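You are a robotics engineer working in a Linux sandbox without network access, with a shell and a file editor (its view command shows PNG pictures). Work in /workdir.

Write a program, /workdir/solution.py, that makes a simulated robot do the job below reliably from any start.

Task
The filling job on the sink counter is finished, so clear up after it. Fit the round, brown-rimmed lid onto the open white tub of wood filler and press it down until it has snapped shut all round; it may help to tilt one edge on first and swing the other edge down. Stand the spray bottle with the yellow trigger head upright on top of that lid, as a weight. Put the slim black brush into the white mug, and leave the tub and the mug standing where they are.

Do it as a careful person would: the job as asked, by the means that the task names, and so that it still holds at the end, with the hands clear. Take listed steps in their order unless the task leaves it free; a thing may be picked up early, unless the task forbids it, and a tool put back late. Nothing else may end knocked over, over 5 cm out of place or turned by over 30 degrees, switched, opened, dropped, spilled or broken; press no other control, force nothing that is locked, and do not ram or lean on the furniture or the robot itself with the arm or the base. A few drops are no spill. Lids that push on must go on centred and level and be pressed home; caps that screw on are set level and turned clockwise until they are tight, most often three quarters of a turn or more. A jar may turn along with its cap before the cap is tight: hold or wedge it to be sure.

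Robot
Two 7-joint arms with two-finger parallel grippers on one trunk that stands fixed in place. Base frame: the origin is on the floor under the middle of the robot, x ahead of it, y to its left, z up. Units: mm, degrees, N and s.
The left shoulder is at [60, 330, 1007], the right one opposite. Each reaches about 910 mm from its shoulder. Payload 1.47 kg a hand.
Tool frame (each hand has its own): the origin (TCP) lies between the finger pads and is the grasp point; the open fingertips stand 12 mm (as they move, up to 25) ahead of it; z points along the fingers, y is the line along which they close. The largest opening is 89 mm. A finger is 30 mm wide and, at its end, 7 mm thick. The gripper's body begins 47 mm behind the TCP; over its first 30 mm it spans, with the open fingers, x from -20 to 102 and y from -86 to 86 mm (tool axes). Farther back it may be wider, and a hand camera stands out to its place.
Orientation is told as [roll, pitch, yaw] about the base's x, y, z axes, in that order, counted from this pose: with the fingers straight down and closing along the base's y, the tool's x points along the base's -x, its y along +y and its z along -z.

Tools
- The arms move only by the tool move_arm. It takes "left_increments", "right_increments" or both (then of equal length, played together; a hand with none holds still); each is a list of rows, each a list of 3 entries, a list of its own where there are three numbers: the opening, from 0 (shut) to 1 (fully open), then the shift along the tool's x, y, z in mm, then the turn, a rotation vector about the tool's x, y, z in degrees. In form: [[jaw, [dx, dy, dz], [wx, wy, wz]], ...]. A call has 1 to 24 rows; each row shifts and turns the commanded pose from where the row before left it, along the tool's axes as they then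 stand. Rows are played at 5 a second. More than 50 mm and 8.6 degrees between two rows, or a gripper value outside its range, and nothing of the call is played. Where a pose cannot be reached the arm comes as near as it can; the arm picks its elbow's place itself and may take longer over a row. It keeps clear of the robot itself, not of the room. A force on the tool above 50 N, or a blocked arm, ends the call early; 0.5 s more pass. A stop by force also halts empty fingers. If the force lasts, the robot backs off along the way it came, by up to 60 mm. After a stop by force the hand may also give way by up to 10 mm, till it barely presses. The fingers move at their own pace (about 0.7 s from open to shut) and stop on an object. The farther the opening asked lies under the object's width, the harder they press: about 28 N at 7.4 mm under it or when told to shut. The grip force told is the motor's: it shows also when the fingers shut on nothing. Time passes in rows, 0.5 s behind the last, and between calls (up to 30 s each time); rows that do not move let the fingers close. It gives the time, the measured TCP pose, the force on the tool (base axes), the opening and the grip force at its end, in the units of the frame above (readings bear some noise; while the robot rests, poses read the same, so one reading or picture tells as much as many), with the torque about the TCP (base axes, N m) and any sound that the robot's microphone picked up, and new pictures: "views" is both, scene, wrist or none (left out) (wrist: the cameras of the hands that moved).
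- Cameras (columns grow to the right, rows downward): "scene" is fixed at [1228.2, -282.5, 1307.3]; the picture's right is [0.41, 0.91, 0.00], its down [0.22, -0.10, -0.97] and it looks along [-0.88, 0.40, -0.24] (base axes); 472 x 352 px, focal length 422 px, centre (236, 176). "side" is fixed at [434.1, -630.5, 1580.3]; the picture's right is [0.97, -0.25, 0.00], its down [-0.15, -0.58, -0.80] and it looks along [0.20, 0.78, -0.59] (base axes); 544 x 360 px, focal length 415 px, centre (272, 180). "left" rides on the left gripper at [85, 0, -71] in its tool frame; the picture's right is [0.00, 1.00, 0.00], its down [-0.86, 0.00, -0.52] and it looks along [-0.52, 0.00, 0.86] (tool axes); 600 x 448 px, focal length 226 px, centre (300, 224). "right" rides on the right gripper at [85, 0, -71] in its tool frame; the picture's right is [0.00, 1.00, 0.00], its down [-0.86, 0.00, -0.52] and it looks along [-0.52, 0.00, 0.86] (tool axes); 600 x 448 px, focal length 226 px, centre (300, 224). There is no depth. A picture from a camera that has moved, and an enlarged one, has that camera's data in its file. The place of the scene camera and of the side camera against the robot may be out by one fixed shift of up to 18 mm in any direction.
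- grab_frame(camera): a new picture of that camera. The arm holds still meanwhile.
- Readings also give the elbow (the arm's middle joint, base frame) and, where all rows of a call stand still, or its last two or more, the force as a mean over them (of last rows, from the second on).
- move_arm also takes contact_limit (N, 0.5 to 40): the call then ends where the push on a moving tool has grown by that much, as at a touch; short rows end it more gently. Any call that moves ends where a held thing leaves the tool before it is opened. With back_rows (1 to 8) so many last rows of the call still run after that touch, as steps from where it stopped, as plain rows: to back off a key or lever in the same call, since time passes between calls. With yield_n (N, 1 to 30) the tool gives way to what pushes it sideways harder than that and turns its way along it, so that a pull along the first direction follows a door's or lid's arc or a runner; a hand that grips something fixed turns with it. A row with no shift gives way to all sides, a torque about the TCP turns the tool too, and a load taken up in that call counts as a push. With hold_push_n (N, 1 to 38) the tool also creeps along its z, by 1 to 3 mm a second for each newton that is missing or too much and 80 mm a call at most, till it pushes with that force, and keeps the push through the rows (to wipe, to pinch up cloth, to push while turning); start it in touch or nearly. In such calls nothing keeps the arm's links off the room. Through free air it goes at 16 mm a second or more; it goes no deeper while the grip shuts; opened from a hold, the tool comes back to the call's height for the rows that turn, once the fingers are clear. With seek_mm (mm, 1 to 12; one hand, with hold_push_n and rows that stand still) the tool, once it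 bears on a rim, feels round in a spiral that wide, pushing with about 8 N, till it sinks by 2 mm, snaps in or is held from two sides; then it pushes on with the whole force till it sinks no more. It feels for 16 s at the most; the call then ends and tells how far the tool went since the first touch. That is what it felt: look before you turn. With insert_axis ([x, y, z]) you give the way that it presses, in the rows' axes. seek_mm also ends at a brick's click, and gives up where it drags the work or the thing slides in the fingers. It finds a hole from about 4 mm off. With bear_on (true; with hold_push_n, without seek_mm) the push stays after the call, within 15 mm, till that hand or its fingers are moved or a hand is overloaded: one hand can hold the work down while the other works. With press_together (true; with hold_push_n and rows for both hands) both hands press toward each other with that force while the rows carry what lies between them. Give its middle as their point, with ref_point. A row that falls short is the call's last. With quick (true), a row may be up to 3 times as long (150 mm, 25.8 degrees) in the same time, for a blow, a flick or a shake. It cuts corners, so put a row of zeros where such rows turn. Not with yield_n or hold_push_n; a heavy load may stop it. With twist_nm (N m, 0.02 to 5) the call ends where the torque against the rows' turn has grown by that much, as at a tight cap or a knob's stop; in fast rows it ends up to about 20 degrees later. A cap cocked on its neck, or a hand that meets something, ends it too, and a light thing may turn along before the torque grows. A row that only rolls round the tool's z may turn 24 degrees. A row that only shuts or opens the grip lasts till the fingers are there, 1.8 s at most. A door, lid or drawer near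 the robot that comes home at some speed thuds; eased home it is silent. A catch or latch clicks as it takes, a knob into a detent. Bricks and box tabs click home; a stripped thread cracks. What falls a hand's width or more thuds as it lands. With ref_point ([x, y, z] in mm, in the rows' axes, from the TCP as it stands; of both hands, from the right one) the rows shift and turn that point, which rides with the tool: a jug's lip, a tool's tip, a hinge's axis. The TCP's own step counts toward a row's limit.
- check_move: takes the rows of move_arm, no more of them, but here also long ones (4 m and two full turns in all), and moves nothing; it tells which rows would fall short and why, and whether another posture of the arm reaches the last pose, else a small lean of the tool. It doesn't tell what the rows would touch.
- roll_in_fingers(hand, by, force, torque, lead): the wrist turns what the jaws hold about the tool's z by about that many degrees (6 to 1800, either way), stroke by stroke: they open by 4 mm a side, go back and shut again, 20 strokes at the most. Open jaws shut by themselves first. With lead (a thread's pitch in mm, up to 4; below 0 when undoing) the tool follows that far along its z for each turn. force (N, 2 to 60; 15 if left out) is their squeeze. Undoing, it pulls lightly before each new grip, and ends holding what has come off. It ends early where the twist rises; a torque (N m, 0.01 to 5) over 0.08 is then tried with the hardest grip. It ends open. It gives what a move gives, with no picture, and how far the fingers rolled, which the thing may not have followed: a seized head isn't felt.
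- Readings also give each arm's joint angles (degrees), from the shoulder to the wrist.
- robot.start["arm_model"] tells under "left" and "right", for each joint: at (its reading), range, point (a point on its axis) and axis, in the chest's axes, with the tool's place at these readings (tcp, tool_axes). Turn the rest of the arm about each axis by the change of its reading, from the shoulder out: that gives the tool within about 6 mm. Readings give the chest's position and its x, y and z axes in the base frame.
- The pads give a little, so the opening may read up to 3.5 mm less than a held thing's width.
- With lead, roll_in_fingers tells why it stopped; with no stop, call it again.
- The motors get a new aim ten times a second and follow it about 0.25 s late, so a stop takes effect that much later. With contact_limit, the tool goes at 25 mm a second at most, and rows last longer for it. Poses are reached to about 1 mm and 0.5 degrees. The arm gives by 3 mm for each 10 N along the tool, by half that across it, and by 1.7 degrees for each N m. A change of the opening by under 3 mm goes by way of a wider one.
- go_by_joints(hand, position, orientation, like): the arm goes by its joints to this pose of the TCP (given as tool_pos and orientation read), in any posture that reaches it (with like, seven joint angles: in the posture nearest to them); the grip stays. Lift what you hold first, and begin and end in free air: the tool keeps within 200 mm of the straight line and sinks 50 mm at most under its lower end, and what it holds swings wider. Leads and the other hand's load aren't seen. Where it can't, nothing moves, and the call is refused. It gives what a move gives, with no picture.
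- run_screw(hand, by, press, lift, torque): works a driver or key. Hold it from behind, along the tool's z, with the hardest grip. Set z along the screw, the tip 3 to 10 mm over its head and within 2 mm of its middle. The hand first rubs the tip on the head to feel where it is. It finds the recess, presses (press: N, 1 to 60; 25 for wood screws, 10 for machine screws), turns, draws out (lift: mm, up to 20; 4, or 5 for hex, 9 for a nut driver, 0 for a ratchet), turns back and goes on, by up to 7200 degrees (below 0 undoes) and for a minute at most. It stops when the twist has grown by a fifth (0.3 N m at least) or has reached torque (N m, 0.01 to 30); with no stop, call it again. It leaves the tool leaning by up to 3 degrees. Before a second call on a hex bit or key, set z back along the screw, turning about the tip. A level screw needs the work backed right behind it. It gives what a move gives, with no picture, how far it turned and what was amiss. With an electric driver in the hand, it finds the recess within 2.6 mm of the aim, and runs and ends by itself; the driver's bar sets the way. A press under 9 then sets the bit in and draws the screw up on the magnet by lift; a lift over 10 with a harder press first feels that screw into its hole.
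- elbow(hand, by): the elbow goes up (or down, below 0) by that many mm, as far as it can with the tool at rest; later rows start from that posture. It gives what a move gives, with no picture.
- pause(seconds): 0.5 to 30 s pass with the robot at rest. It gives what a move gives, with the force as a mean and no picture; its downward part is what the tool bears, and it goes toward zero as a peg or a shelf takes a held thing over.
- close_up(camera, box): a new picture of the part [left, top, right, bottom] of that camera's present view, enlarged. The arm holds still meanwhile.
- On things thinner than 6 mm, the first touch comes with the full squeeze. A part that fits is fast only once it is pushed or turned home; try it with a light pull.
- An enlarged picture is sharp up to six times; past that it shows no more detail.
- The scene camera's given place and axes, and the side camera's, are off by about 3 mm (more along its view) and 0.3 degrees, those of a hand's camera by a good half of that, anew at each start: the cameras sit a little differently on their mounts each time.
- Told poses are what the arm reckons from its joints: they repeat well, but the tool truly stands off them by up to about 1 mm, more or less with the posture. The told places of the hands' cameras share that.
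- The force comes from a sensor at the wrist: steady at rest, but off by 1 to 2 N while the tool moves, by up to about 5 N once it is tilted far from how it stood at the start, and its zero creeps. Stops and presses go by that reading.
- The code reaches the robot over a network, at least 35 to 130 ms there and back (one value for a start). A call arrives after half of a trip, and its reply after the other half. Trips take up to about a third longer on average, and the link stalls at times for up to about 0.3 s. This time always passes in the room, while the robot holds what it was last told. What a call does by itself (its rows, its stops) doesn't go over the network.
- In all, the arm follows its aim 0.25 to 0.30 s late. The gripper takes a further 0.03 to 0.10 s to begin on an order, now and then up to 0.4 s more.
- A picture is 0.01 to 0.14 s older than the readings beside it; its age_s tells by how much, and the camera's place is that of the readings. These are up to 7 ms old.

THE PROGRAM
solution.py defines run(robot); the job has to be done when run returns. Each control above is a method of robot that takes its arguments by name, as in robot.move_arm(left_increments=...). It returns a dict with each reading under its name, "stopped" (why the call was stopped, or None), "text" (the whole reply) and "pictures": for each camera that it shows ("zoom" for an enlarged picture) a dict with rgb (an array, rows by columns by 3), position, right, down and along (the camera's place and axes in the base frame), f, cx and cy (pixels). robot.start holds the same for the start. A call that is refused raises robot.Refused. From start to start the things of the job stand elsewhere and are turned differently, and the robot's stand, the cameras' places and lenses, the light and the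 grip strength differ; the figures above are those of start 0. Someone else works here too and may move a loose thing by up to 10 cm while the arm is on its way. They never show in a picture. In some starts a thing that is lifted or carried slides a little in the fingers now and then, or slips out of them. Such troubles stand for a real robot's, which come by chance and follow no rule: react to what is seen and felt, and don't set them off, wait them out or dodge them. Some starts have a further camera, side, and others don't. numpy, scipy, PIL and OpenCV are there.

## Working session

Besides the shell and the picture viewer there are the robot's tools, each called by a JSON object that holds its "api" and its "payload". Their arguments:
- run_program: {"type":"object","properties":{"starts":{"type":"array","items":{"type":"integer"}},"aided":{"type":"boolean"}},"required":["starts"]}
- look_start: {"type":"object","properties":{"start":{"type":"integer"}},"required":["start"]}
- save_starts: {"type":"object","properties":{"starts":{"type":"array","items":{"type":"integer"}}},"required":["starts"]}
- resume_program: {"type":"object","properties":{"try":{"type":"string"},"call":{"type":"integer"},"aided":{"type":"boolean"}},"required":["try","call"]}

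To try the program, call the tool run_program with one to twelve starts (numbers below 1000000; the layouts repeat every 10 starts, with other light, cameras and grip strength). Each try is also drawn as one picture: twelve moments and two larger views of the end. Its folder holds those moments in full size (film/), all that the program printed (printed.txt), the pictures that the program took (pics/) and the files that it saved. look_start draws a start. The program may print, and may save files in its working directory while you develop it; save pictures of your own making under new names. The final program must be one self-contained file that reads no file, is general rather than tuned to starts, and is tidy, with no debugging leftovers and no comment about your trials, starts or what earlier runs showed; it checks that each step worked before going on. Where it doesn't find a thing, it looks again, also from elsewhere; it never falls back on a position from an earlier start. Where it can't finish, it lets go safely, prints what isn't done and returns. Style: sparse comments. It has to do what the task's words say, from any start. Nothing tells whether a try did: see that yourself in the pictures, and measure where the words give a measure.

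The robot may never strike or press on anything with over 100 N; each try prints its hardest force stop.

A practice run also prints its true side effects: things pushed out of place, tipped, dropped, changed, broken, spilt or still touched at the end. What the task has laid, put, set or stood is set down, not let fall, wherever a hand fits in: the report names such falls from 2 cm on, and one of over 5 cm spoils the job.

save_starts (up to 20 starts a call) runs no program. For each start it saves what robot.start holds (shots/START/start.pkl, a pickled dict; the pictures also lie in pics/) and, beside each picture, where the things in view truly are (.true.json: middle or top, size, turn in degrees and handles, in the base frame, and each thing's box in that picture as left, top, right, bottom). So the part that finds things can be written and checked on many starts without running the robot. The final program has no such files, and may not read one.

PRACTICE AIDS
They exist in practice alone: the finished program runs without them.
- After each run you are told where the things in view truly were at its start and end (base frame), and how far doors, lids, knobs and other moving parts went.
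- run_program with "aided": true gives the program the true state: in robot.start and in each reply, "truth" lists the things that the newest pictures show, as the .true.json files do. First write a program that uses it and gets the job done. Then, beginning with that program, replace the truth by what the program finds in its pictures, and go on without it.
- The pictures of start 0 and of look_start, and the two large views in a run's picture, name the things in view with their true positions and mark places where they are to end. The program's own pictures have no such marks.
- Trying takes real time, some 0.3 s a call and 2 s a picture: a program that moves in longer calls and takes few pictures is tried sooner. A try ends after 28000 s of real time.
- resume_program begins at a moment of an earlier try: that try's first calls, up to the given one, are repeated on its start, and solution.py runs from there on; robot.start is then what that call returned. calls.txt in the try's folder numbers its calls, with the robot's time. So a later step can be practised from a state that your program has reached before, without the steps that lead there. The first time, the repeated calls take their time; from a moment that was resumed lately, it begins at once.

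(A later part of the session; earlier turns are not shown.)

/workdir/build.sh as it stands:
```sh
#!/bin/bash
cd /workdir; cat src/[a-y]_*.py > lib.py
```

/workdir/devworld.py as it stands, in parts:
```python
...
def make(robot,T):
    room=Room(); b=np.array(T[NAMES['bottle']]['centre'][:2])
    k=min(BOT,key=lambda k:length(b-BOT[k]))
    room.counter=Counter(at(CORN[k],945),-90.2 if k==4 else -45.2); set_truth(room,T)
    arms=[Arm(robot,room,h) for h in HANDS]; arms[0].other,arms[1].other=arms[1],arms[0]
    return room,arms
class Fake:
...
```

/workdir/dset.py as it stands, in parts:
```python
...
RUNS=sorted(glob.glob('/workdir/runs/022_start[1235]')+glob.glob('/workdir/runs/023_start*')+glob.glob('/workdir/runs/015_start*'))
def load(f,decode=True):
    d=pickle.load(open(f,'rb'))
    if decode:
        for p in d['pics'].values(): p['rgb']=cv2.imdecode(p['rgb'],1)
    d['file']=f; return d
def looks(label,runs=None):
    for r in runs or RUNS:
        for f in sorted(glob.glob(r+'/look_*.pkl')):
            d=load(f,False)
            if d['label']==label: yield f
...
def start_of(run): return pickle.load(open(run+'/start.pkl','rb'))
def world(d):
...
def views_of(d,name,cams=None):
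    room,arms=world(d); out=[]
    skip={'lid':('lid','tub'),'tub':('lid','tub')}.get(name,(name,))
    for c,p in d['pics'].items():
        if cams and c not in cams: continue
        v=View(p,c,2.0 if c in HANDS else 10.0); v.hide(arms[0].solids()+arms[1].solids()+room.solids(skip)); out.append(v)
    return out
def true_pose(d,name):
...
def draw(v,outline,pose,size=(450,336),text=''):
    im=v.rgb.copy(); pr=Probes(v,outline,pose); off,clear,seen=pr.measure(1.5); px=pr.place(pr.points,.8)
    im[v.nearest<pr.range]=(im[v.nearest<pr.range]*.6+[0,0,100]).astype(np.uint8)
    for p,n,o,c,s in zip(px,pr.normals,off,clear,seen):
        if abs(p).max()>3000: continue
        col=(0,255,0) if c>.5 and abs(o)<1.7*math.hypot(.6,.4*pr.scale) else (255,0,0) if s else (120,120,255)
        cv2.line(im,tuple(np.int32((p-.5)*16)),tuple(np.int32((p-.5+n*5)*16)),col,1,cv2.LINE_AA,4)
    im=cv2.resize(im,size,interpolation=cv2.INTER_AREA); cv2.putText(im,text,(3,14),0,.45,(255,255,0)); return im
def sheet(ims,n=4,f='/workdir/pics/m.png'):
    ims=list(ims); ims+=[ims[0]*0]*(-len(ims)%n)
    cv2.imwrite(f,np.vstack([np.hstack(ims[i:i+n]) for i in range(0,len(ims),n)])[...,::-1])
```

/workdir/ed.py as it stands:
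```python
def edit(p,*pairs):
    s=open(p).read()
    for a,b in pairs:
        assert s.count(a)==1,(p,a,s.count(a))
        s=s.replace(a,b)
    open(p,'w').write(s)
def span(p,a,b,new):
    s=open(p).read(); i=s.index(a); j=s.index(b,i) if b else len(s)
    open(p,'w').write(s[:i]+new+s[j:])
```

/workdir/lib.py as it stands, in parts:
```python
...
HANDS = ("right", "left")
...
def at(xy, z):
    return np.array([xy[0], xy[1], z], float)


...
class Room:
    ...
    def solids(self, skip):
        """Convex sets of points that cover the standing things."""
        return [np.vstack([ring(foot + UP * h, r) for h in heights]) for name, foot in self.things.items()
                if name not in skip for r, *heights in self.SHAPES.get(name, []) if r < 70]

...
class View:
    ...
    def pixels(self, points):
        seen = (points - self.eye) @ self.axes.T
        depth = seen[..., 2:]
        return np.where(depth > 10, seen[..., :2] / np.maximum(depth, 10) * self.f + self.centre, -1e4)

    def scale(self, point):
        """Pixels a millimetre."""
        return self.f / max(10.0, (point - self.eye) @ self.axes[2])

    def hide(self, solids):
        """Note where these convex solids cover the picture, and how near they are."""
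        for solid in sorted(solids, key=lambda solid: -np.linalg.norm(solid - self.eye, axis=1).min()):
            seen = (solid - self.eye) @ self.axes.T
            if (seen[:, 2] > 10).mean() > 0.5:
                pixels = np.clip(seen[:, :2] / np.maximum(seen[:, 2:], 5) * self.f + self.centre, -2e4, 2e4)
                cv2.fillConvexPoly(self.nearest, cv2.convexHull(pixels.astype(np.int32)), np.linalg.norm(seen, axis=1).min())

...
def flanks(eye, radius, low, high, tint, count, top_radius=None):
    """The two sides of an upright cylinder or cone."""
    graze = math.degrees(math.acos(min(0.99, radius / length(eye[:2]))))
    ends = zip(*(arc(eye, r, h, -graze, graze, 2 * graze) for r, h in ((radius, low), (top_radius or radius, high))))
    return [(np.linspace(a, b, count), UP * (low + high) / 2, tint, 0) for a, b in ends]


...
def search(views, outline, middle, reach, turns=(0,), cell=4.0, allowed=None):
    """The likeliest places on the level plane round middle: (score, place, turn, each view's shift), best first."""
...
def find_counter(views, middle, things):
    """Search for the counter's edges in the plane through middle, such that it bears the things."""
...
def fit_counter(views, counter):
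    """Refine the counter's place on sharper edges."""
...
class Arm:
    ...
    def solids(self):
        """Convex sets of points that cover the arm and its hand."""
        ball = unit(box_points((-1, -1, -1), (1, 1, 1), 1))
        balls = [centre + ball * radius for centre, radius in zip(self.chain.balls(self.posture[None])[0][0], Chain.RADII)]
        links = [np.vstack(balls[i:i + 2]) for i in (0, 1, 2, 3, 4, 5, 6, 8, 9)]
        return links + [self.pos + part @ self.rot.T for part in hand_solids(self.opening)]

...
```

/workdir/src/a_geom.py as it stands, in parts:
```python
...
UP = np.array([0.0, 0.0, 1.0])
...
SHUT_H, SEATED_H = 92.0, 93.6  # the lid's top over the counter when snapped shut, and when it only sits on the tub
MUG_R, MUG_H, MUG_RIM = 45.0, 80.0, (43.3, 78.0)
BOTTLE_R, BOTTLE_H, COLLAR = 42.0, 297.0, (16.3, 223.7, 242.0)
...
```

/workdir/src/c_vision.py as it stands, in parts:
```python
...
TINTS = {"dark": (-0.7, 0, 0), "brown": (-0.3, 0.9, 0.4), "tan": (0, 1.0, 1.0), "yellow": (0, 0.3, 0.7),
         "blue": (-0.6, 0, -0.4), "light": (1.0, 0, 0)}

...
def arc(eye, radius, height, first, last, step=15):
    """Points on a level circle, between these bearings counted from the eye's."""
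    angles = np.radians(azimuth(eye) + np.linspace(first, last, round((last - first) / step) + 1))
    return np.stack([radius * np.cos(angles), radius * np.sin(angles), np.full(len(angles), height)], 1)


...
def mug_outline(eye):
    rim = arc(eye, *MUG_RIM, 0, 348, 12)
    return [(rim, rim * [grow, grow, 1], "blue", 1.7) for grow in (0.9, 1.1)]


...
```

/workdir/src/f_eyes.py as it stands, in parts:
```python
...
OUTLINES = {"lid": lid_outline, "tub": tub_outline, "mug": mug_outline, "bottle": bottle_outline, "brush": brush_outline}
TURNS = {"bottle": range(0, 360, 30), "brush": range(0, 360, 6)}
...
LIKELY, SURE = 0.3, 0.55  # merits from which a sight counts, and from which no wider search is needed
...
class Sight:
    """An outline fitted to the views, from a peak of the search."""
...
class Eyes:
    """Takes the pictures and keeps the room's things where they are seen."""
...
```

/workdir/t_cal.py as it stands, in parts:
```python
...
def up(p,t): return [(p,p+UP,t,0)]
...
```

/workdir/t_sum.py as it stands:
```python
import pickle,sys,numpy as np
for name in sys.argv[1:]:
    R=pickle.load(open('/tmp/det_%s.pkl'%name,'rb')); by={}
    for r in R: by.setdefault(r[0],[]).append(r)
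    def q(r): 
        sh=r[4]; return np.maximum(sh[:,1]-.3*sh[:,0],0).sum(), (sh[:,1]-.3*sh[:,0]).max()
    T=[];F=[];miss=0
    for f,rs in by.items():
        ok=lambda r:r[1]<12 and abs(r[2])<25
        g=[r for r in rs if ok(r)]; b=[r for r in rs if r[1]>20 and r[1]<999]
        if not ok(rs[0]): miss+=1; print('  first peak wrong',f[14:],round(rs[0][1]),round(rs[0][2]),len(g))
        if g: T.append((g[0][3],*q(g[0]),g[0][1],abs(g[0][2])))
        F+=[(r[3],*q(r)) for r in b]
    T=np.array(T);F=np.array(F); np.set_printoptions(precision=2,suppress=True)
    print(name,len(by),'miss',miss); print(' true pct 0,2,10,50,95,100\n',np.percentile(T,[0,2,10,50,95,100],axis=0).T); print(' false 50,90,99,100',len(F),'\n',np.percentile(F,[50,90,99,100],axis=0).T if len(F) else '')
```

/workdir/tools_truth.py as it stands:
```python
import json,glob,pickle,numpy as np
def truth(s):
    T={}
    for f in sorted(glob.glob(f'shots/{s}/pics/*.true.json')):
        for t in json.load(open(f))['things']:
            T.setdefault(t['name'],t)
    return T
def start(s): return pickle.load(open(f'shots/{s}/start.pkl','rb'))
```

```bash
cd /workdir && cat >> src/f_eyes.py <<'EOF'

    def gather(self, cameras):
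        """Add whole pictures to the overview."""
        self.overview += [self.view(camera, self.robot.grab_frame(camera=camera)["pictures"][camera]) for camera in cameras]

    def survey(self):
        """Find the counter and what stands on it in the overview; tells whether that worked."""
        def in_reach(places):
            return (places[..., 0] > -100) & (np.abs(np.hypot(places[..., 0], places[..., 1]) - 650) < 350)

        views = self.overview
        peaks = [peak for z in range(800, 1100, 30) for peak in search(views, lid_outline, at((200, 0), z), 850, (0,), 8.0, in_reach)]
        if not peaks:
            return False
        sights = {"lid": Sight(views, lid_outline, max(peaks, key=lambda peak: peak[0]), 30)}
        lid = sights["lid"].foot
        for name in ("tub", "mug", "bottle"):
            peaks = search(views, OUTLINES[name], lid, 650, TURNS.get(name, (0,))[::2], 6.0, in_reach)
            sights[name] = max((Sight(views, OUTLINES[name], peak) for peak in peaks), key=lambda sight: sight.merit, default=None)
        self.log = sights
        if not all(sight and sight.merit > LIKELY for sight in sights.values()):
            return False
        self.room.things.update({name: sight.foot for name, sight in sights.items()})
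        for view in views:
            view.hide(self.room.solids(()))
        self.room.counter, clear = find_counter(views, lid, list(self.room.things.values()))
        self.room.counter, sharp = fit_counter(views, self.room.counter)
        self.clear = clear, sharp
        return True
EOF
./build.sh
cat > t_surv.py <<'EOF'
from dset import *
import time,sys
class Rob:
    def __init__(s,start): s.start=start
def eyes_of(run):
    ds=[load(f) for lab in ('start','survey') for f in looks(lab,[run])]
    room,arms=world(ds[0]); room.things.clear()
    E=Eyes(Rob({'pictures':ds[0]['pics']}),room,arms); T=dict(ds[0]['truth'])
    for d in ds[1:]:
        _,ar=world(d); E.arms={a.hand:a for a in ar}; T.update(d['truth'])
        for c,p in d['pics'].items():
            if c in HANDS or d is ds[-1]: E.overview.append(E.view(c,p))
    return E,T
if __name__=='__main__':
  for run in RUNS:
    if '023' not in run: continue
    E,T=eyes_of(run); t0=time.time(); ok=E.survey(); R,_=make(Fake(start_of(run)),T)
    print(run,ok,'%.0fs'%(time.time()-t0))
    for k,s in E.log.items(): print('   ',k,s and (s.foot-R.things[k],round(s.merit,2),' '.join('%d/%d'%(a*100,b*100) for b,a in s.shares)))
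    if ok: print('    counter',E.room.counter.corner,E.room.counter.degrees,R.counter.corner,R.counter.degrees,E.clear)
EOF
OMP_NUM_THREADS=1 python t_surv.py
```

```text
/workdir/runs/023_start10 False 53s
    lid (array([-1.5,  3.1,  1.2]), 5.68, '95/100 95/100 51/53 97/100 95/100 2/2 95/100 93/100 97/100 97/100')
    tub (array([-0.5,  1.6,  1.2]), 4.76, '79/100 92/100 33/44 85/100 55/57 72/85 79/100 86/100 75/100 83/100')
    mug (array([-693.9,  319.5,    1.2]), 0.0, '0/0 0/0 0/0 0/0 0/0 0/0 0/0 0/0 0/0 0/0')
    bottle (array([3.6, 3.7, 1.2]), 2.62, '65/100 0/0 0/0 71/100 0/0 38/61 80/100 67/90 65/100 68/100')
/workdir/runs/023_start17 True 67s
    lid (array([-5. ,  1.1,  2. ]), 6.0, '100/100 95/100 85/91 100/100 95/100 0/0 100/100 93/100 95/100 100/100')
    tub (array([-4.9,  1.2,  2. ]), 4.38, '91/100 73/100 0/0 74/100 83/96 54/62 91/100 71/100 81/100 74/100')
    mug (array([-3.5,  0.2,  2. ]), 3.94, '95/100 32/60 78/100 84/100 0/0 78/100 95/100 39/100 63/100 85/100')
    bottle (array([-7.2, -2.3,  2. ]), 2.22, '77/100 0/0 0/0 76/100 0/0 29/46 72/100 32/32 0/0 76/100')
    counter [ 468.  -352.9  947. ] -45.423494677891746 [ 470. -357.  945.] -45.2 (np.float64(0.6463188483833513), np.float64(0.6458781702806501))
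/workdir/runs/023_start4 True 52s
    lid (array([-1. , -0.1, -0.1]), 4.57, '100/100 94/100 0/0 97/100 85/91 0/0 100/100 0/0 85/89 97/100')
    tub (array([-0.3, -1.1, -0.1]), 4.45, '93/100 78/100 27/29 81/100 78/100 0/0 93/100 82/100 78/100 81/100')
    mug (array([ 0.2, -1. , -0.1]), 3.61, '96/100 45/95 90/100 66/100 48/100 0/0 96/100 51/100 64/100 69/100')
    bottle (array([ 2.2, -0.9, -0.1]), 2.55, '61/100 25/25 0/0 73/100 40/64 0/0 61/100 61/100 60/100 77/100')
    counter [  94.8 -535.5  944.9] -90.08126355192151 [  94. -535.  945.] -90.2 (np.float64(0.4473485654851439), np.float64(0.5478966571291386))
/workdir/runs/023_start6 True 59s
    lid (array([-1.4, -3.2, -0.8]), 6.06, '97/100 95/100 95/100 97/100 95/100 0/0 97/100 97/100 100/100 97/100')
    tub (array([-0.4, -3.5, -0.8]), 4.02, '89/100 76/100 11/16 75/100 78/100 23/39 88/100 77/100 63/100 74/100')
    mug (array([ 0.6, -2.7, -0.8]), 2.92, '94/100 43/100 42/78 62/100 21/26 67/100 93/100 31/100 44/100 61/100')
    bottle (array([ 3.8, -0.4, -0.8]), 2.64, '56/100 0/0 0/0 84/100 0/0 53/74 56/100 62/76 65/100 81/100')
    counter [ 406.6 -352.9  944.2] -44.81969285590915 [ 403. -354.  945.] -45.2 (np.float64(0.5869946414508653), np.float64(0.5592349740104544))
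/workdir/runs/023_start8 True 56s
    lid (array([2.2, 0.7, 0.8]), 6.03, '100/100 93/100 98/100 97/100 93/100 0/0 100/100 93/100 97/100 97/100')
    tub (array([3.1, 1.3, 0.8]), 4.47, '90/100 83/100 0/0 74/100 87/100 47/56 91/100 82/100 74/100 73/100')
    mug (array([4.3, 1.9, 0.8]), 2.83, '80/100 35/63 51/100 71/100 0/0 62/100 79/100 47/100 42/100 72/100')
    bottle (array([5.5, 2.6, 0.8]), 3.11, '71/100 0/0 35/42 85/100 0/0 58/97 76/100 64/93 58/100 80/100')
    counter [ 368.9 -388.2  945.8] -45.43674068430686 [ 372. -390.  945.] -45.2 (np.float64(0.666896053887426), np.float64(0.5969357395139402))
/workdir/runs/023_start9 True 60s
    lid (array([ 0.3, -0.6, -1.8]), 6.17, '100/100 100/100 100/100 91/91 100/100 0/0 100/100 100/100 97/100 91/91')
    tub (array([ 2.4, -0.6, -1.8]), 4.29, '92/100 73/100 5/10 72/100 79/100 58/67 91/100 72/100 73/100 72/100')
    mug (array([ 4.4,  0.4, -1.8]), 2.95, '69/100 52/100 63/100 72/100 0/0 71/100 69/100 42/100 51/100 72/100')
    bottle (array([ 5. ,  1.8, -1.8]), 3.02, '59/100 0/0 39/48 86/100 0/0 64/100 56/100 53/69 69/100 86/100')
    counter [ 403.3 -357.1  943.2] -45.26211984688938 [ 401. -356.  945.] -45.2 (np.float64(0.8083249629293876), np.float64(0.8008960543657769))
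```

```bash
cd /workdir && cat > t_mug.py <<'EOF'
from t_surv import *
ims=[]
for run in ('023_start10','023_start6','023_start9'):
    E,T=eyes_of('/workdir/runs/'+run); R,_=make(Fake(start_of('/workdir/runs/'+run)),T); p=R.things['mug']
    for cell in (6,4,3,2):
        print(run,cell,[ (round(float(k[0]),2),(k[1]-p)[:2].round()) for k in search(E.overview,mug_outline,p+[1,2,0],100,(0,),cell)])
    for v in E.overview:
        u=v.pixels(p+UP*50); s=int(v.scale(p)*80)
        if (u>0).all() and (u<v.size).all():
            im=cv2.getRectSubPix(v.rgb,(2*s,2*s),tuple(map(float,u))); ims.append(cv2.resize(im,(200,200),interpolation=cv2.INTER_CUBIC))
sheet(ims,8)
EOF
OMP_NUM_THREADS=1 python t_mug.py
```

```text
023_start10 6 []
023_start10 4 [(0.06, array([11.,  0.]))]
023_start10 3 [(0.13, array([12.,  0.]))]
023_start10 2 [(0.33, array([10.,  1.]))]
023_start6 6 [(0.57, array([ 4., -1.]))]
023_start6 4 [(0.72, array([3., 0.]))]
023_start6 3 [(1.01, array([-0., -2.]))]
023_start6 2 [(1.25, array([ 2., -1.]))]
023_start9 6 [(0.7, array([ 4., -1.]))]
023_start9 4 [(0.78, array([3., 0.]))]
023_start9 3 [(0.76, array([2., 4.]))]
023_start9 2 [(1.07, array([4., 3.]))]
```

View /workdir/pics/m.png

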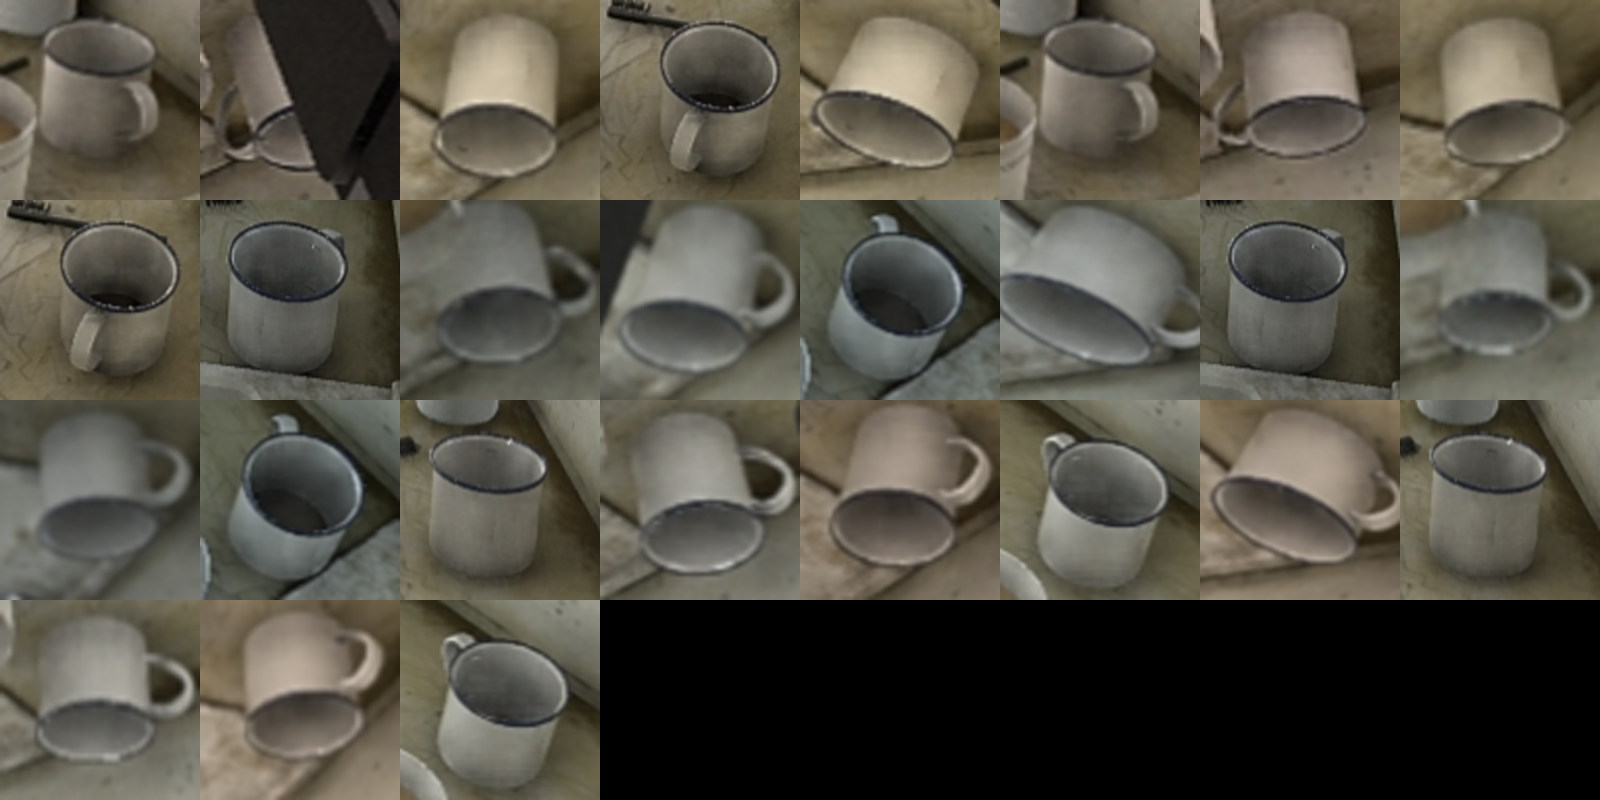

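```bash
cd /workdir && cat t_cal.py | head -50
```

```text
from dset import *
import sys,lib
def within(eye,points,radius,height):
    c=points+(eye-points)*((height-points[:,2])/(eye[2]-points[:,2]))[:,None]
    return points[np.hypot(c[:,0],c[:,1])<radius-1.5]
def up(p,t): return [(p,p+UP,t,0)]
def dn(p,t): return [(p,p-UP,t,0)]
def inw(p,t): return [(p,p*[.9,.9,1],t,0)] if len(p)>1 else []
def outw(p,t): return [(p,p*[1.1,1.1,1],t,0)] if len(p)>1 else []
F={'tub':{'band0':([50,4.5],lambda e,r,h,G:up(arc(e,r,h,-66,66,11),'brown')),
 'band1':([50.3,10.],lambda e,r,h,G:dn(arc(e,r,h,-66,66,11),'brown')),
 'filler':([52.,58.],lambda e,r,h,G:inw(within(e,arc(e,r,h,5,355,10),*G['lip']),'tan') if e[2]>95 else []),
 'lip':([54.,89.],lambda e,r,h,G:inw(within(e,arc(e,r,h,-85,85,10),*G['filler']),'tan') if e[2]>95 else []),
 'far':([55.,89.],lambda e,r,h,G:inw(arc(e,r,h,90,270,10),'light')),
 'fl75':([54.,75.],lambda e,r,h,G:flanks(e,r,70,78,'light',3)),
 'fl55':([53.,55.],lambda e,r,h,G:flanks(e,r,48,62,'light',3)),
 'fl85':([55.,85.],lambda e,r,h,G:flanks(e,r,83,87,'light',3))},
'lid':{'far':([59.,9.],lambda e,r,h,G:inw(arc(e,r,h,105,255),'brown')),'near':([59.,0.],lambda e,r,h,G:up(arc(e,r,h,-67,67),'brown')),
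 'label':([41.,8.],lambda e,r,h,G:outw(arc(e,r,h,0,345),'brown') if e[2]>.3*length(e[:2]) else []),'fl':([59.,4.],lambda e,r,h,G:flanks(e,r,2,7,'brown',2))},
'mug':{'rim':([41.,78.5],lambda e,r,h,G:[(arc(e,r,h,0,348,12),arc(e,r*g,h,0,348,12),'blue',1.7) for g in(.9,1.1)])},
'bottle':{'foot':([16.3,222.],lambda e,r,h,G:up(arc(e,r,h,-60,60,20),'dark')),'fl':([16.3,230.],lambda e,r,h,G:flanks(e,r,225,238,'dark',4))}}
name=sys.argv[1]; fam=F[name]; G={k:np.array(v[0],float) for k,v in fam.items()}; data=[]
for lab in (name,)+(('pair',) if name=='tub' else ()):
  for f in looks(lab):
    d=load(f); tp=true_pose(d,name)
    if not tp or name=='tub' and lab!='pair' and any(a['load'] for a in d['arms'].values()): continue
    for v in views_of(d,name,HANDS):
        if v.scale(tp[1])>1.0 and len(data)<110: data.append([v,tp[1],np.zeros(3)])
print(len(data))
for it,reach in enumerate((6,5,4,3,2,1.5,1.5)):
    n=2*len(G); N=np.eye(n)/9; b=np.zeros(n); keep=[]; st={k:[] for k in G}
    for v,p,s in data:
        A=[];r=[];w=[]
        for i,k in enumerate(G):
            out=lambda e:fam[k][1](e,*G[k],G)
            if not out(v.eye-p-s): continue
            pr=Probes(v,out,(p+s,np.eye(3))); off,clear,seen=pr.measure(reach); base=v.pixels(pr.points)
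            sl=np.stack([np.sum((v.pixels(pr.points+e*.01)-base)*pr.normals,1)/.01 for e in np.eye(3)],1)
            a=np.zeros((len(off),n+3)); a[:,n:]=sl; a[:,2*i]=np.sum(sl*unit(pr.local*[1,1,0]),1); a[:,2*i+1]=sl[:,2]*(not k.startswith('fl'))
            noise=math.hypot(.6,.4*pr.scale); A.append(a); r.append(off); w.append(clear/(noise**2*(1+(off/max(1,.4*reach*pr.scale))**2))*.4)
            st[k]+=list(zip(off[seen]/pr.scale,clear[seen]))
        A=np.vstack(A);r=np.concatenate(r);w=np.concatenate(w); H=A.T@(A*w[:,None]); g=A.T@(w*r); H[n:,n:]+=np.eye(3)/4; g[n:]-=s/4
        K=np.linalg.inv(H[n:,n:]); N+=H[:n,:n]-H[:n,n:]@K@H[n:,:n]; b+=g[:n]-H[:n,n:]@K@g[n:]; keep.append((K,H[n:,:n],g[n:]))
    dx=np.linalg.solve(N,b)
    for i,k in enumerate(G): G[k]+=dx[2*i:2*i+2]
    for (K,C,g),e in zip(keep,data): e[2]=e[2]+K@(g-C@dx); e[0].fields.clear()
for k in G:
    a=np.array(st[k]); ok=a[:,1]>.5; print(k,G[k].round(2).tolist(),'clear %.2f'%ok.mean(),'mad %.2f'%np.median(np.abs(a[ok,0])))
S=np.array([e[2] for e in data]); print('shift',S.mean(0),S.std(0))
```

```bash
cd /workdir && python - <<'EOF'
from ed import *
edit('/workdir/t_cal.py',("'mug':{'rim':([41.,78.5],lambda e,r,h,G:[(arc(e,r,h,0,348,12),arc(e,r*g,h,0,348,12),'blue',1.7) for g in(.9,1.1)])},",
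"'mug':{'rim':([43.3,78.],lambda e,r,h,G:[(arc(e,r,h,0,348,12),arc(e,r*g,h,0,348,12),'blue',1.7) for g in(.9,1.1)]),'fl20':([42.,20.],lambda e,r,h,G:flanks(e,r,14,30,'light',3)),'fl50':([42.,50.],lambda e,r,h,G:flanks(e,r,40,60,'light',3)),'foot':([40.,4.],lambda e,r,h,G:up(arc(e,r,h,-66,66,11),'light'))},"))
EOF
OMP_NUM_THREADS=1 python t_cal.py mug
```

```text
110
rim [43.27, 78.05] clear 0.91 mad 0.41
fl20 [41.0, 20.0] clear 0.93 mad 0.11
fl50 [40.97, 50.0] clear 0.85 mad 0.14
foot [40.49, 2.07] clear 0.98 mad 0.11
shift [ 0.1 -0.3  0. ] [1.5 1.4 1.4]
```

```bash
cd /workdir && python - <<'EOF'
from ed import *
edit('/workdir/src/c_vision.py',('''    rim = arc(eye, *MUG_RIM, 0, 348, 12)
    return [(rim, rim * [grow, grow, 1], "blue", 1.7) for grow in (0.9, 1.1)]''',
'''    """The blue line of the rim, and the white body."""
    rim, foot = arc(eye, *MUG_RIM, 0, 345), arc(eye, *MUG_FOOT, -72, 72, 12)
    edges = [(rim, rim * [grow, grow, 1], "blue", 1.7) for grow in (0.9, 1.1)]
    return edges + [(foot, foot + UP, "light", 0)] + flanks(eye, MUG_FOOT[0] + 0.5, 8, 58, "light", 7)'''),
('"blue": (-0.6, 0, -0.4)','"blue": (-0.9, 0, -0.6)'))
edit('/workdir/src/a_geom.py',('MUG_R, MUG_H, MUG_RIM = 45.0, 80.0, (43.3, 78.0)','MUG_R, MUG_H, MUG_RIM, MUG_FOOT = 45.0, 80.0, (43.3, 78.0), (40.5, 2.1)'))
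EOF
./build.sh; OMP_NUM_THREADS=1 python t_mug.py; (OMP_NUM_THREADS=1 python t_det.py mug mug wide_mug watch > /tmp/mug.txt; python t_sum.py mug)
```

```text
023_start10 6 [(0.57, array([10., 11.]))]
023_start10 4 [(0.6, array([7., 0.]))]
023_start10 3 [(0.62, array([8., 0.]))]
023_start10 2 [(0.9, array([8., 1.]))]
023_start6 6 [(1.19, array([ 4., -1.]))]
023_start6 4 [(1.5, array([-1., -4.]))]
023_start6 3 [(1.69, array([-0., -2.]))]
023_start6 2 [(1.85, array([ 0., -3.]))]
023_start9 6 [(1.64, array([ 4., -1.]))]
023_start9 4 [(1.74, array([3., 0.]))]
023_start9 3 [(1.72, array([2., 0.]))]
023_start9 2 [(2.0, array([4., 1.]))]
  first peak wrong 022_start5/look_043.pkl 21 0 1
  first peak wrong 022_start5/look_044.pkl 22 0 1
  first peak wrong 022_start5/look_047.pkl 18 0 1
  first peak wrong 022_start5/look_049.pkl 20 0 2
  first peak wrong 022_start5/look_050.pkl 17 0 0
  first peak wrong 022_start5/look_059.pkl 17 0 0
mug 77 miss 6
 true pct 0,2,10,50,95,100
 [[ 0.01  0.09  0.31  0.75  1.13  1.33]
 [ 0.84  0.93  1.03  1.68  2.27  2.41]
 [ 0.36  0.39  0.5   0.58  0.65  0.67]
 [ 0.18  0.5   0.85  2.    4.29 11.29]
 [ 0.    0.    0.    0.    0.    0.  ]]
 false 50,90,99,100 53 
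 [[0.1  0.28 0.51 0.55]
 [0.94 1.12 1.16 1.17]
 [0.53 0.58 0.61 0.61]]
```

```bash
cd /workdir && grep 022_start5 /tmp/mug.txt; cat > t_x.py <<'EOF'
from dset import *
ims=[]
for n in (43,49,59):
    d=load('/workdir/runs/022_start5/look_%03d.pkl'%n); print(d['truth']['enamel mug'])
    out,p,yaw=true_pose(d,'mug')
    for v in views_of(d,'mug'): ims.append(draw(v,out,(p,np.eye(3)),text=v.camera))
sheet(ims,3)
EOF
python t_x.py
```

```text
022_start5/005 0.1s | 0.88 e1.2 y0 sc76/92 ri74/84 le88/100 si89/100 | 0.12 e27.9 y0 sc74/93 ri6/90 le8/100 si90/100 | 0.04 e23.9 y0 sc74/93 ri7/100 le5/100 si90/100
022_start5/036 0.1s | 0.73 e1.4 y0 sc84/93 ri38/42 le85/100 si88/100 | 0.31 e21.4 y0 sc80/93 ri5/56 le18/100 si90/100
022_start5/043 0.1s | 0.55 e20.7 y0 sc77/93 ri2/53 le0/5 si88/100 | 0.25 e20.0 y0 sc79/93 ri10/57 le0/5 si88/100 | 0.09 e0.9 y0 sc13/89 ri38/42 le0/2 si88/100
022_start5/044 0.1s | 0.47 e21.9 y0 sc69/92 ri7/57 le0/2 si80/92 | 0.31 e0.2 y0 sc73/92 ri33/42 le0/2 si80/92 | 0.25 e20.1 y0 sc75/92 ri8/57 le0/2 si80/92
022_start5/046 0.1s | 0.57 e0.6 y0 sc77/92 ri40/42 le0/5 si87/100 | 0.39 e23.4 y0 sc77/92 ri6/61 le0/2 si86/100 | 0.21 e22.3 y0 sc77/92 ri2/57 le0/2 si86/100
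022_start5/047 0.1s | 0.45 e18.2 y0 sc69/92 ri6/57 le0/2 si81/92 | 0.19 e20.7 y0 sc70/92 ri5/58 le0/2 si81/92 | 0.01 e1.1 y0 sc70/92 ri35/44 le0/2 si79/92
022_start5/049 0.1s | 0.61 e19.8 y0 sc74/92 ri8/57 le0/2 si86/100 | 0.32 e11.3 y0 sc77/92 ri8/52 le0/4 si86/100 | 0.18 e1.0 y0 sc75/92 ri41/44 le0/5 si86/100
022_start5/050 0.1s | 0.41 e17.2 y0 sc68/92 ri7/60 le0/2 si80/92 | 0.07 e21.0 y0 sc69/92 ri7/62 le0/2 si80/92
022_start5/051 0.1s | 0.74 e1.5 y0 sc78/92 ri47/49 le88/100 si88/100 | 0.28 e20.6 y0 sc73/92 ri5/62 le18/100 si88/100
022_start5/058 0.1s | 0.54 e0.7 y0 sc72/92 ri45/49 le0/2 si87/100 | 0.24 e16.2 y0 sc72/92 ri5/57 le0/5 si87/100 | 0.08 e25.3 y0 sc72/92 ri4/68 le0/2 si88/100
022_start5/059 0.1s | 0.32 e17.4 y0 sc71/92 ri10/41 le0/0 si58/68
022_start5/060 0.1s | 0.52 e1.7 y0 sc71/92 ri46/49 le85/100 si84/100 | 0.13 e21.0 y0 sc66/92 ri10/64 le16/100 si85/100
022_start5/008 0.3s | 0.29 e1.8 y0 sc83/92 ri45/88 le65/100 si85/100 | 0.04 e135.5 y0 sc0/0 ri0/4 le0/0 si2/2 | 0.02 e145.0 y0 sc0/0 ri0/0 le0/0 si0/0
{'name': 'enamel mug', 'centre': [768.0, -23.0, 985.0], 'size': [118.0, 86.0, 80.0], 'yaw': 89.0, 'tilt': 0, 'foot_top_z': [945.0, 1025.0], 'handles': [[770.0, 34.0, 996.0]]}
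{'name': 'enamel mug', 'centre': [767.0, -17.0, 985.0], 'size': [118.0, 86.0, 80.0], 'yaw': 89.0, 'tilt': 0, 'foot_top_z': [945.0, 1025.0], 'handles': [[768.0, 39.0, 996.0]]}
{'name': 'enamel mug', 'centre': [765.0, -12.0, 985.0], 'size': [118.0, 86.0, 80.0], 'yaw': 90.0, 'tilt': 0, 'foot_top_z': [945.0, 1025.0], 'handles': [[766.0, 44.0, 996.0]]}
```

View /workdir/pics/m.png

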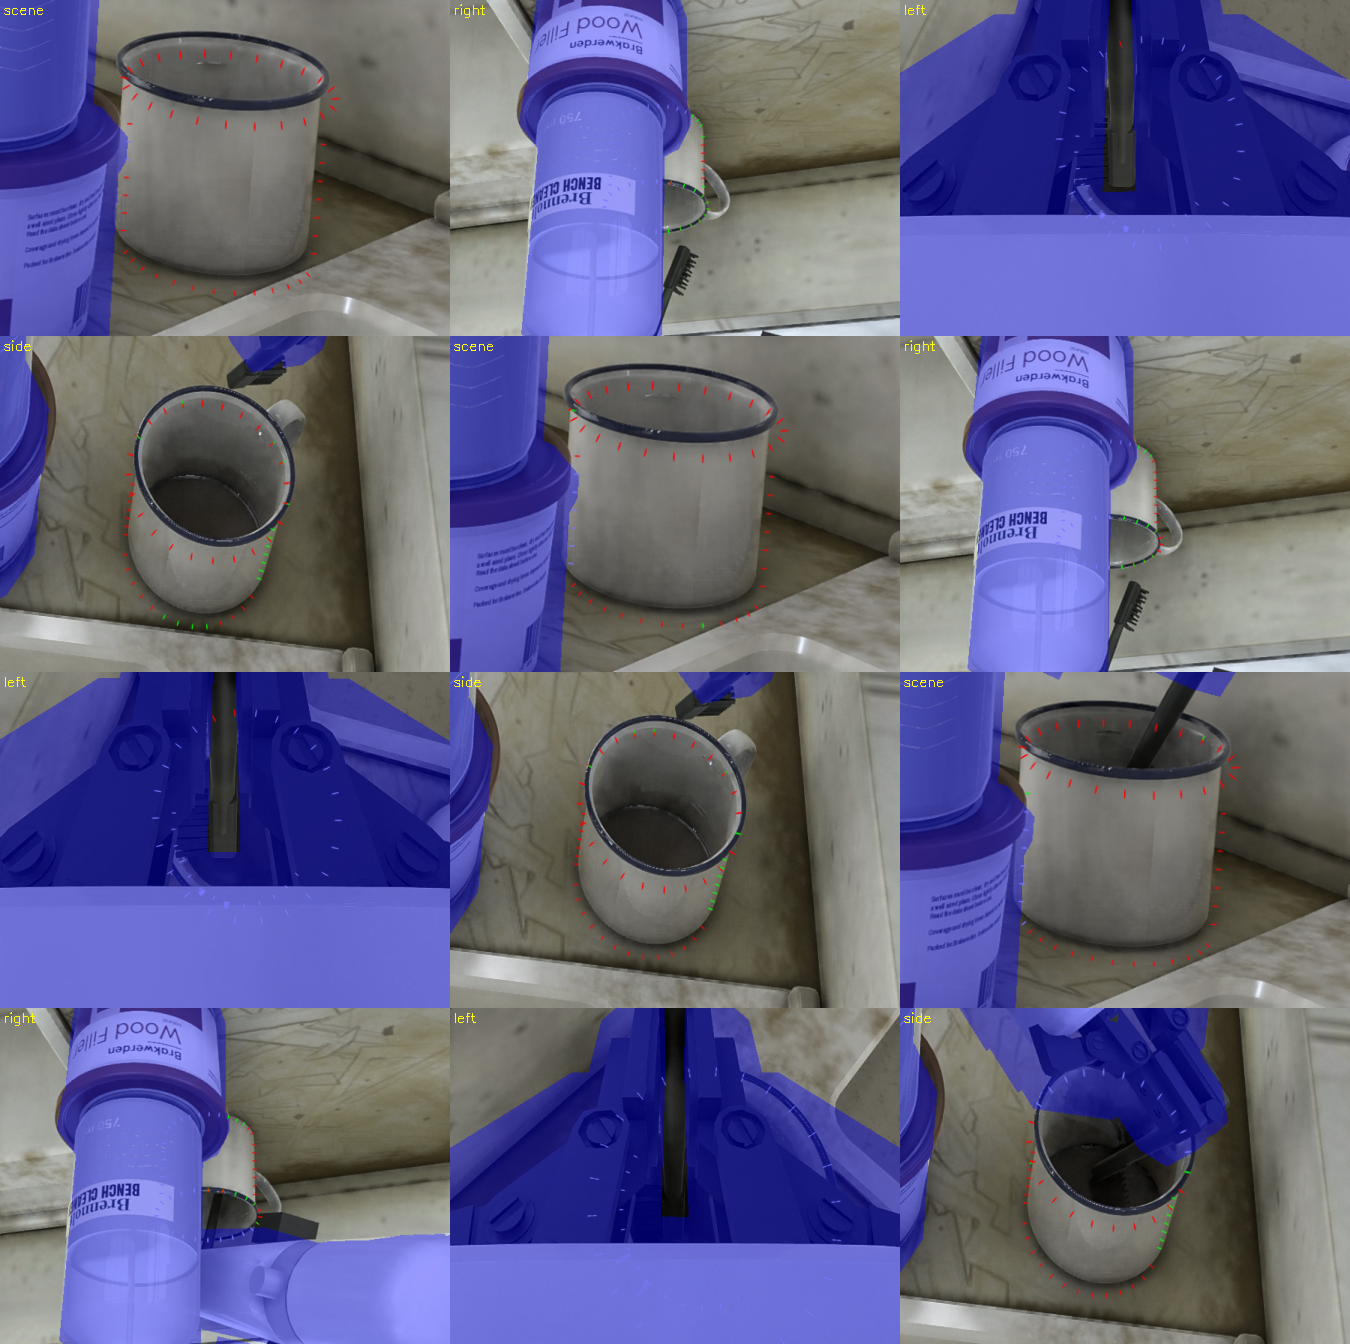

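```bash
cd /workdir && grep -h "in hand \[" runs/02[23]_start*/printed.txt runs/015*/printed.txt | grep -v brush | head -60; grep "brush in hand" runs/02[23]_start*/printed.txt | cut -c1-190 | head -50
```

```text
  in hand [-0.2  0.5 73.4] tilt 0
  in hand [ 0.1 19.8 70.6] tilt 20
  in hand [ 0.8 -1.5 73.4] tilt 1
  in hand [-0.2  1.  73.1] tilt 0
  in hand [-0.2  0.3 72.4] tilt 0
  in hand [ 1.  12.2 72.5] tilt 13
  in hand [-0.1 12.8 72.7] tilt 13
  in hand [-0.3 12.2 72.5] tilt 13
  in hand [-0.1 12.5 73. ] tilt 12
  in hand [ 0.1  9.6 72.8] tilt 10
  in hand [ 0.3 10.2 72.7] tilt 10
  in hand [ 0.1 10.1 72.3] tilt 10
  in hand [ 0.5  7.6 73.1] tilt 7
  in hand [-1.  -7.2 74. ] tilt 7
  in hand [-0.9 -5.8 70.5] tilt 5
  in hand [-0.8 -5.4 69.9] tilt 5
  in hand [-0.2 -5.3 69.9] tilt 5
  in hand [-0.6 -4.7 70.3] tilt 5
  in hand [-1.3 -4.9 70.7] tilt 5
  in hand [-0.6 -4.7 70.5] tilt 5
  in hand [-1.3 -5.  70.2] tilt 4
  in hand [ 0.1  0.8 73.4] tilt 0
  in hand [ 1.2 -0.8 73.3] tilt 0
  in hand [ 0.4  0.9 73.3] tilt 0
  in hand [-1.4  1.5 72.6] tilt 0
  in hand [-1.   0.2 71.7] tilt 0
  in hand [ 0.6  1.5 72.9] tilt 1
  in hand [-0.3  1.1 72.7] tilt 0
runs/022_start1/printed.txt:  brush in hand [-40.5  -6.7  35.5] expected [-40.7  -0.   35.6] 1 [1015.0, 1026.0] ends expected z [1019.9 1019.9]
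runs/022_start1/printed.txt:  brush in hand [-41.3  -6.9  35.8] expected [-40.7  -0.   35.6] 66 [1055.0, 1193.0] ends expected z [1057.4 1191.7]
runs/022_start2/printed.txt:  brush in hand [-40.4  -5.9  36.8] expected [-40.6  -0.   36. ] 1 [1014.0, 1025.0] ends expected z [1020.8 1020.8]
runs/022_start2/printed.txt:  brush in hand [-40.2  -6.4  40.3] expected [-40.6  -0.   36. ] 70 [1050.0, 1192.0] ends expected z [1056.2 1190.7]
runs/022_start3/printed.txt:  brush in hand [39.6  7.  36.8] expected [40.7 -0.  35.5] 1 [1014.0, 1025.0] ends expected z [1021.5 1021.5]
runs/022_start3/printed.txt:  brush in hand [40.7  6.8 37.1] expected [40.7 -0.  35.5] 66 [1055.0, 1193.0] ends expected z [1057.9 1192.2]
runs/022_start5/printed.txt:  brush in hand [-38.8  -7.2  21.9] expected [-38.5   0.   22.1] 1 [1016.0, 1027.0] ends expected z [1020.8 1020.8]
runs/022_start5/printed.txt:  brush in hand [-38.   -5.6  22.3] expected [-38.5   0.   22.1] 66 [1055.0, 1193.0] ends expected z [1056.5 1190.8]
runs/022_start5/printed.txt:  brush in hand [-39.   -6.3  21.7] expected [-38.5   0.   22.1] 66 [1055.0, 1193.0] ends expected z [1057.2 1191.5]
runs/022_start5/printed.txt:  brush in hand [-38.8  -6.7  21.2] expected [-38.5   0.   22.1] 66 [1056.0, 1194.0] ends expected z [1057.7 1192.1]
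runs/022_start5/printed.txt:  brush in hand [-56.   -6.7  21.8] expected [-56.5  -0.   22.1] 1 [1016.0, 1027.0] ends expected z [1020.7 1020.7]
runs/022_start5/printed.txt:  brush in hand [-56.9  -6.6  21.7] expected [-56.5  -0.   22.1] 66 [1057.0, 1194.0] ends expected z [1058.  1192.4]
runs/023_start10/printed.txt:  brush in hand [-10.3   5.9  37. ] expected [-10.9  -0.3  37.2] 0 [1013.0, 1024.0] ends expected z [1019.4 1020. ]
runs/023_start17/printed.txt:  brush in hand [-40.6  -6.8  36.6] expected [-40.7   0.   35.4] 1 [1015.0, 1026.0] ends expected z [1021.  1021.3]
runs/023_start17/printed.txt:  brush in hand [-39.   -6.   36.4] expected [-40.7   0.   35.4] 73 [1054.0, 1198.0] ends expected z [1056.1 1190.6]
runs/023_start4/printed.txt:  brush in hand [12.7 -6.8 29.1] expected [13.6 -0.  28.4] 1 [1014.0, 1026.0] ends expected z [1021.1 1020.8]
runs/023_start4/printed.txt:  brush in hand [12.2 -8.1 28.3] expected [13.6 -0.  28.4] 67 [1055.0, 1194.0] ends expected z [1056.8 1190.9]
runs/023_start6/printed.txt:  brush in hand [-12.6   6.1  28.7] expected [-13.6  -0.   28.3] 1 [1014.0, 1026.0] ends expected z [1020.7 1020.7]
runs/023_start6/printed.txt:  brush in hand [-13.9   6.4  29.8] expected [-13.6  -0.   28.3] 67 [1054.0, 1193.0] ends expected z [1057.9 1192.4]
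runs/023_start8/printed.txt:  brush in hand [15.3  6.9 72.5] expected [16.8 -0.  71.9] 1 [1006.0, 1017.0] ends expected z [1012.6 1012.6]
runs/023_start8/printed.txt:  brush in hand [13.2  6.4 73.5] expected [16.8 -0.  71.9] 92 [1055.0, 1198.0] ends expected z [1056.9 1191.1]
runs/023_start9/printed.txt:  brush in hand [-22.2  -6.4  31.6] expected [-23.3   0.   30.9] 1 [1014.0, 1025.0] ends expected z [1020.8 1021.1]
runs/023_start9/printed.txt:  brush in hand [-23.4  -6.8  31.8] expected [-23.3   0.   30.9] 66 [1055.0, 1193.0] ends expected z [1057.5 1191.9]
```

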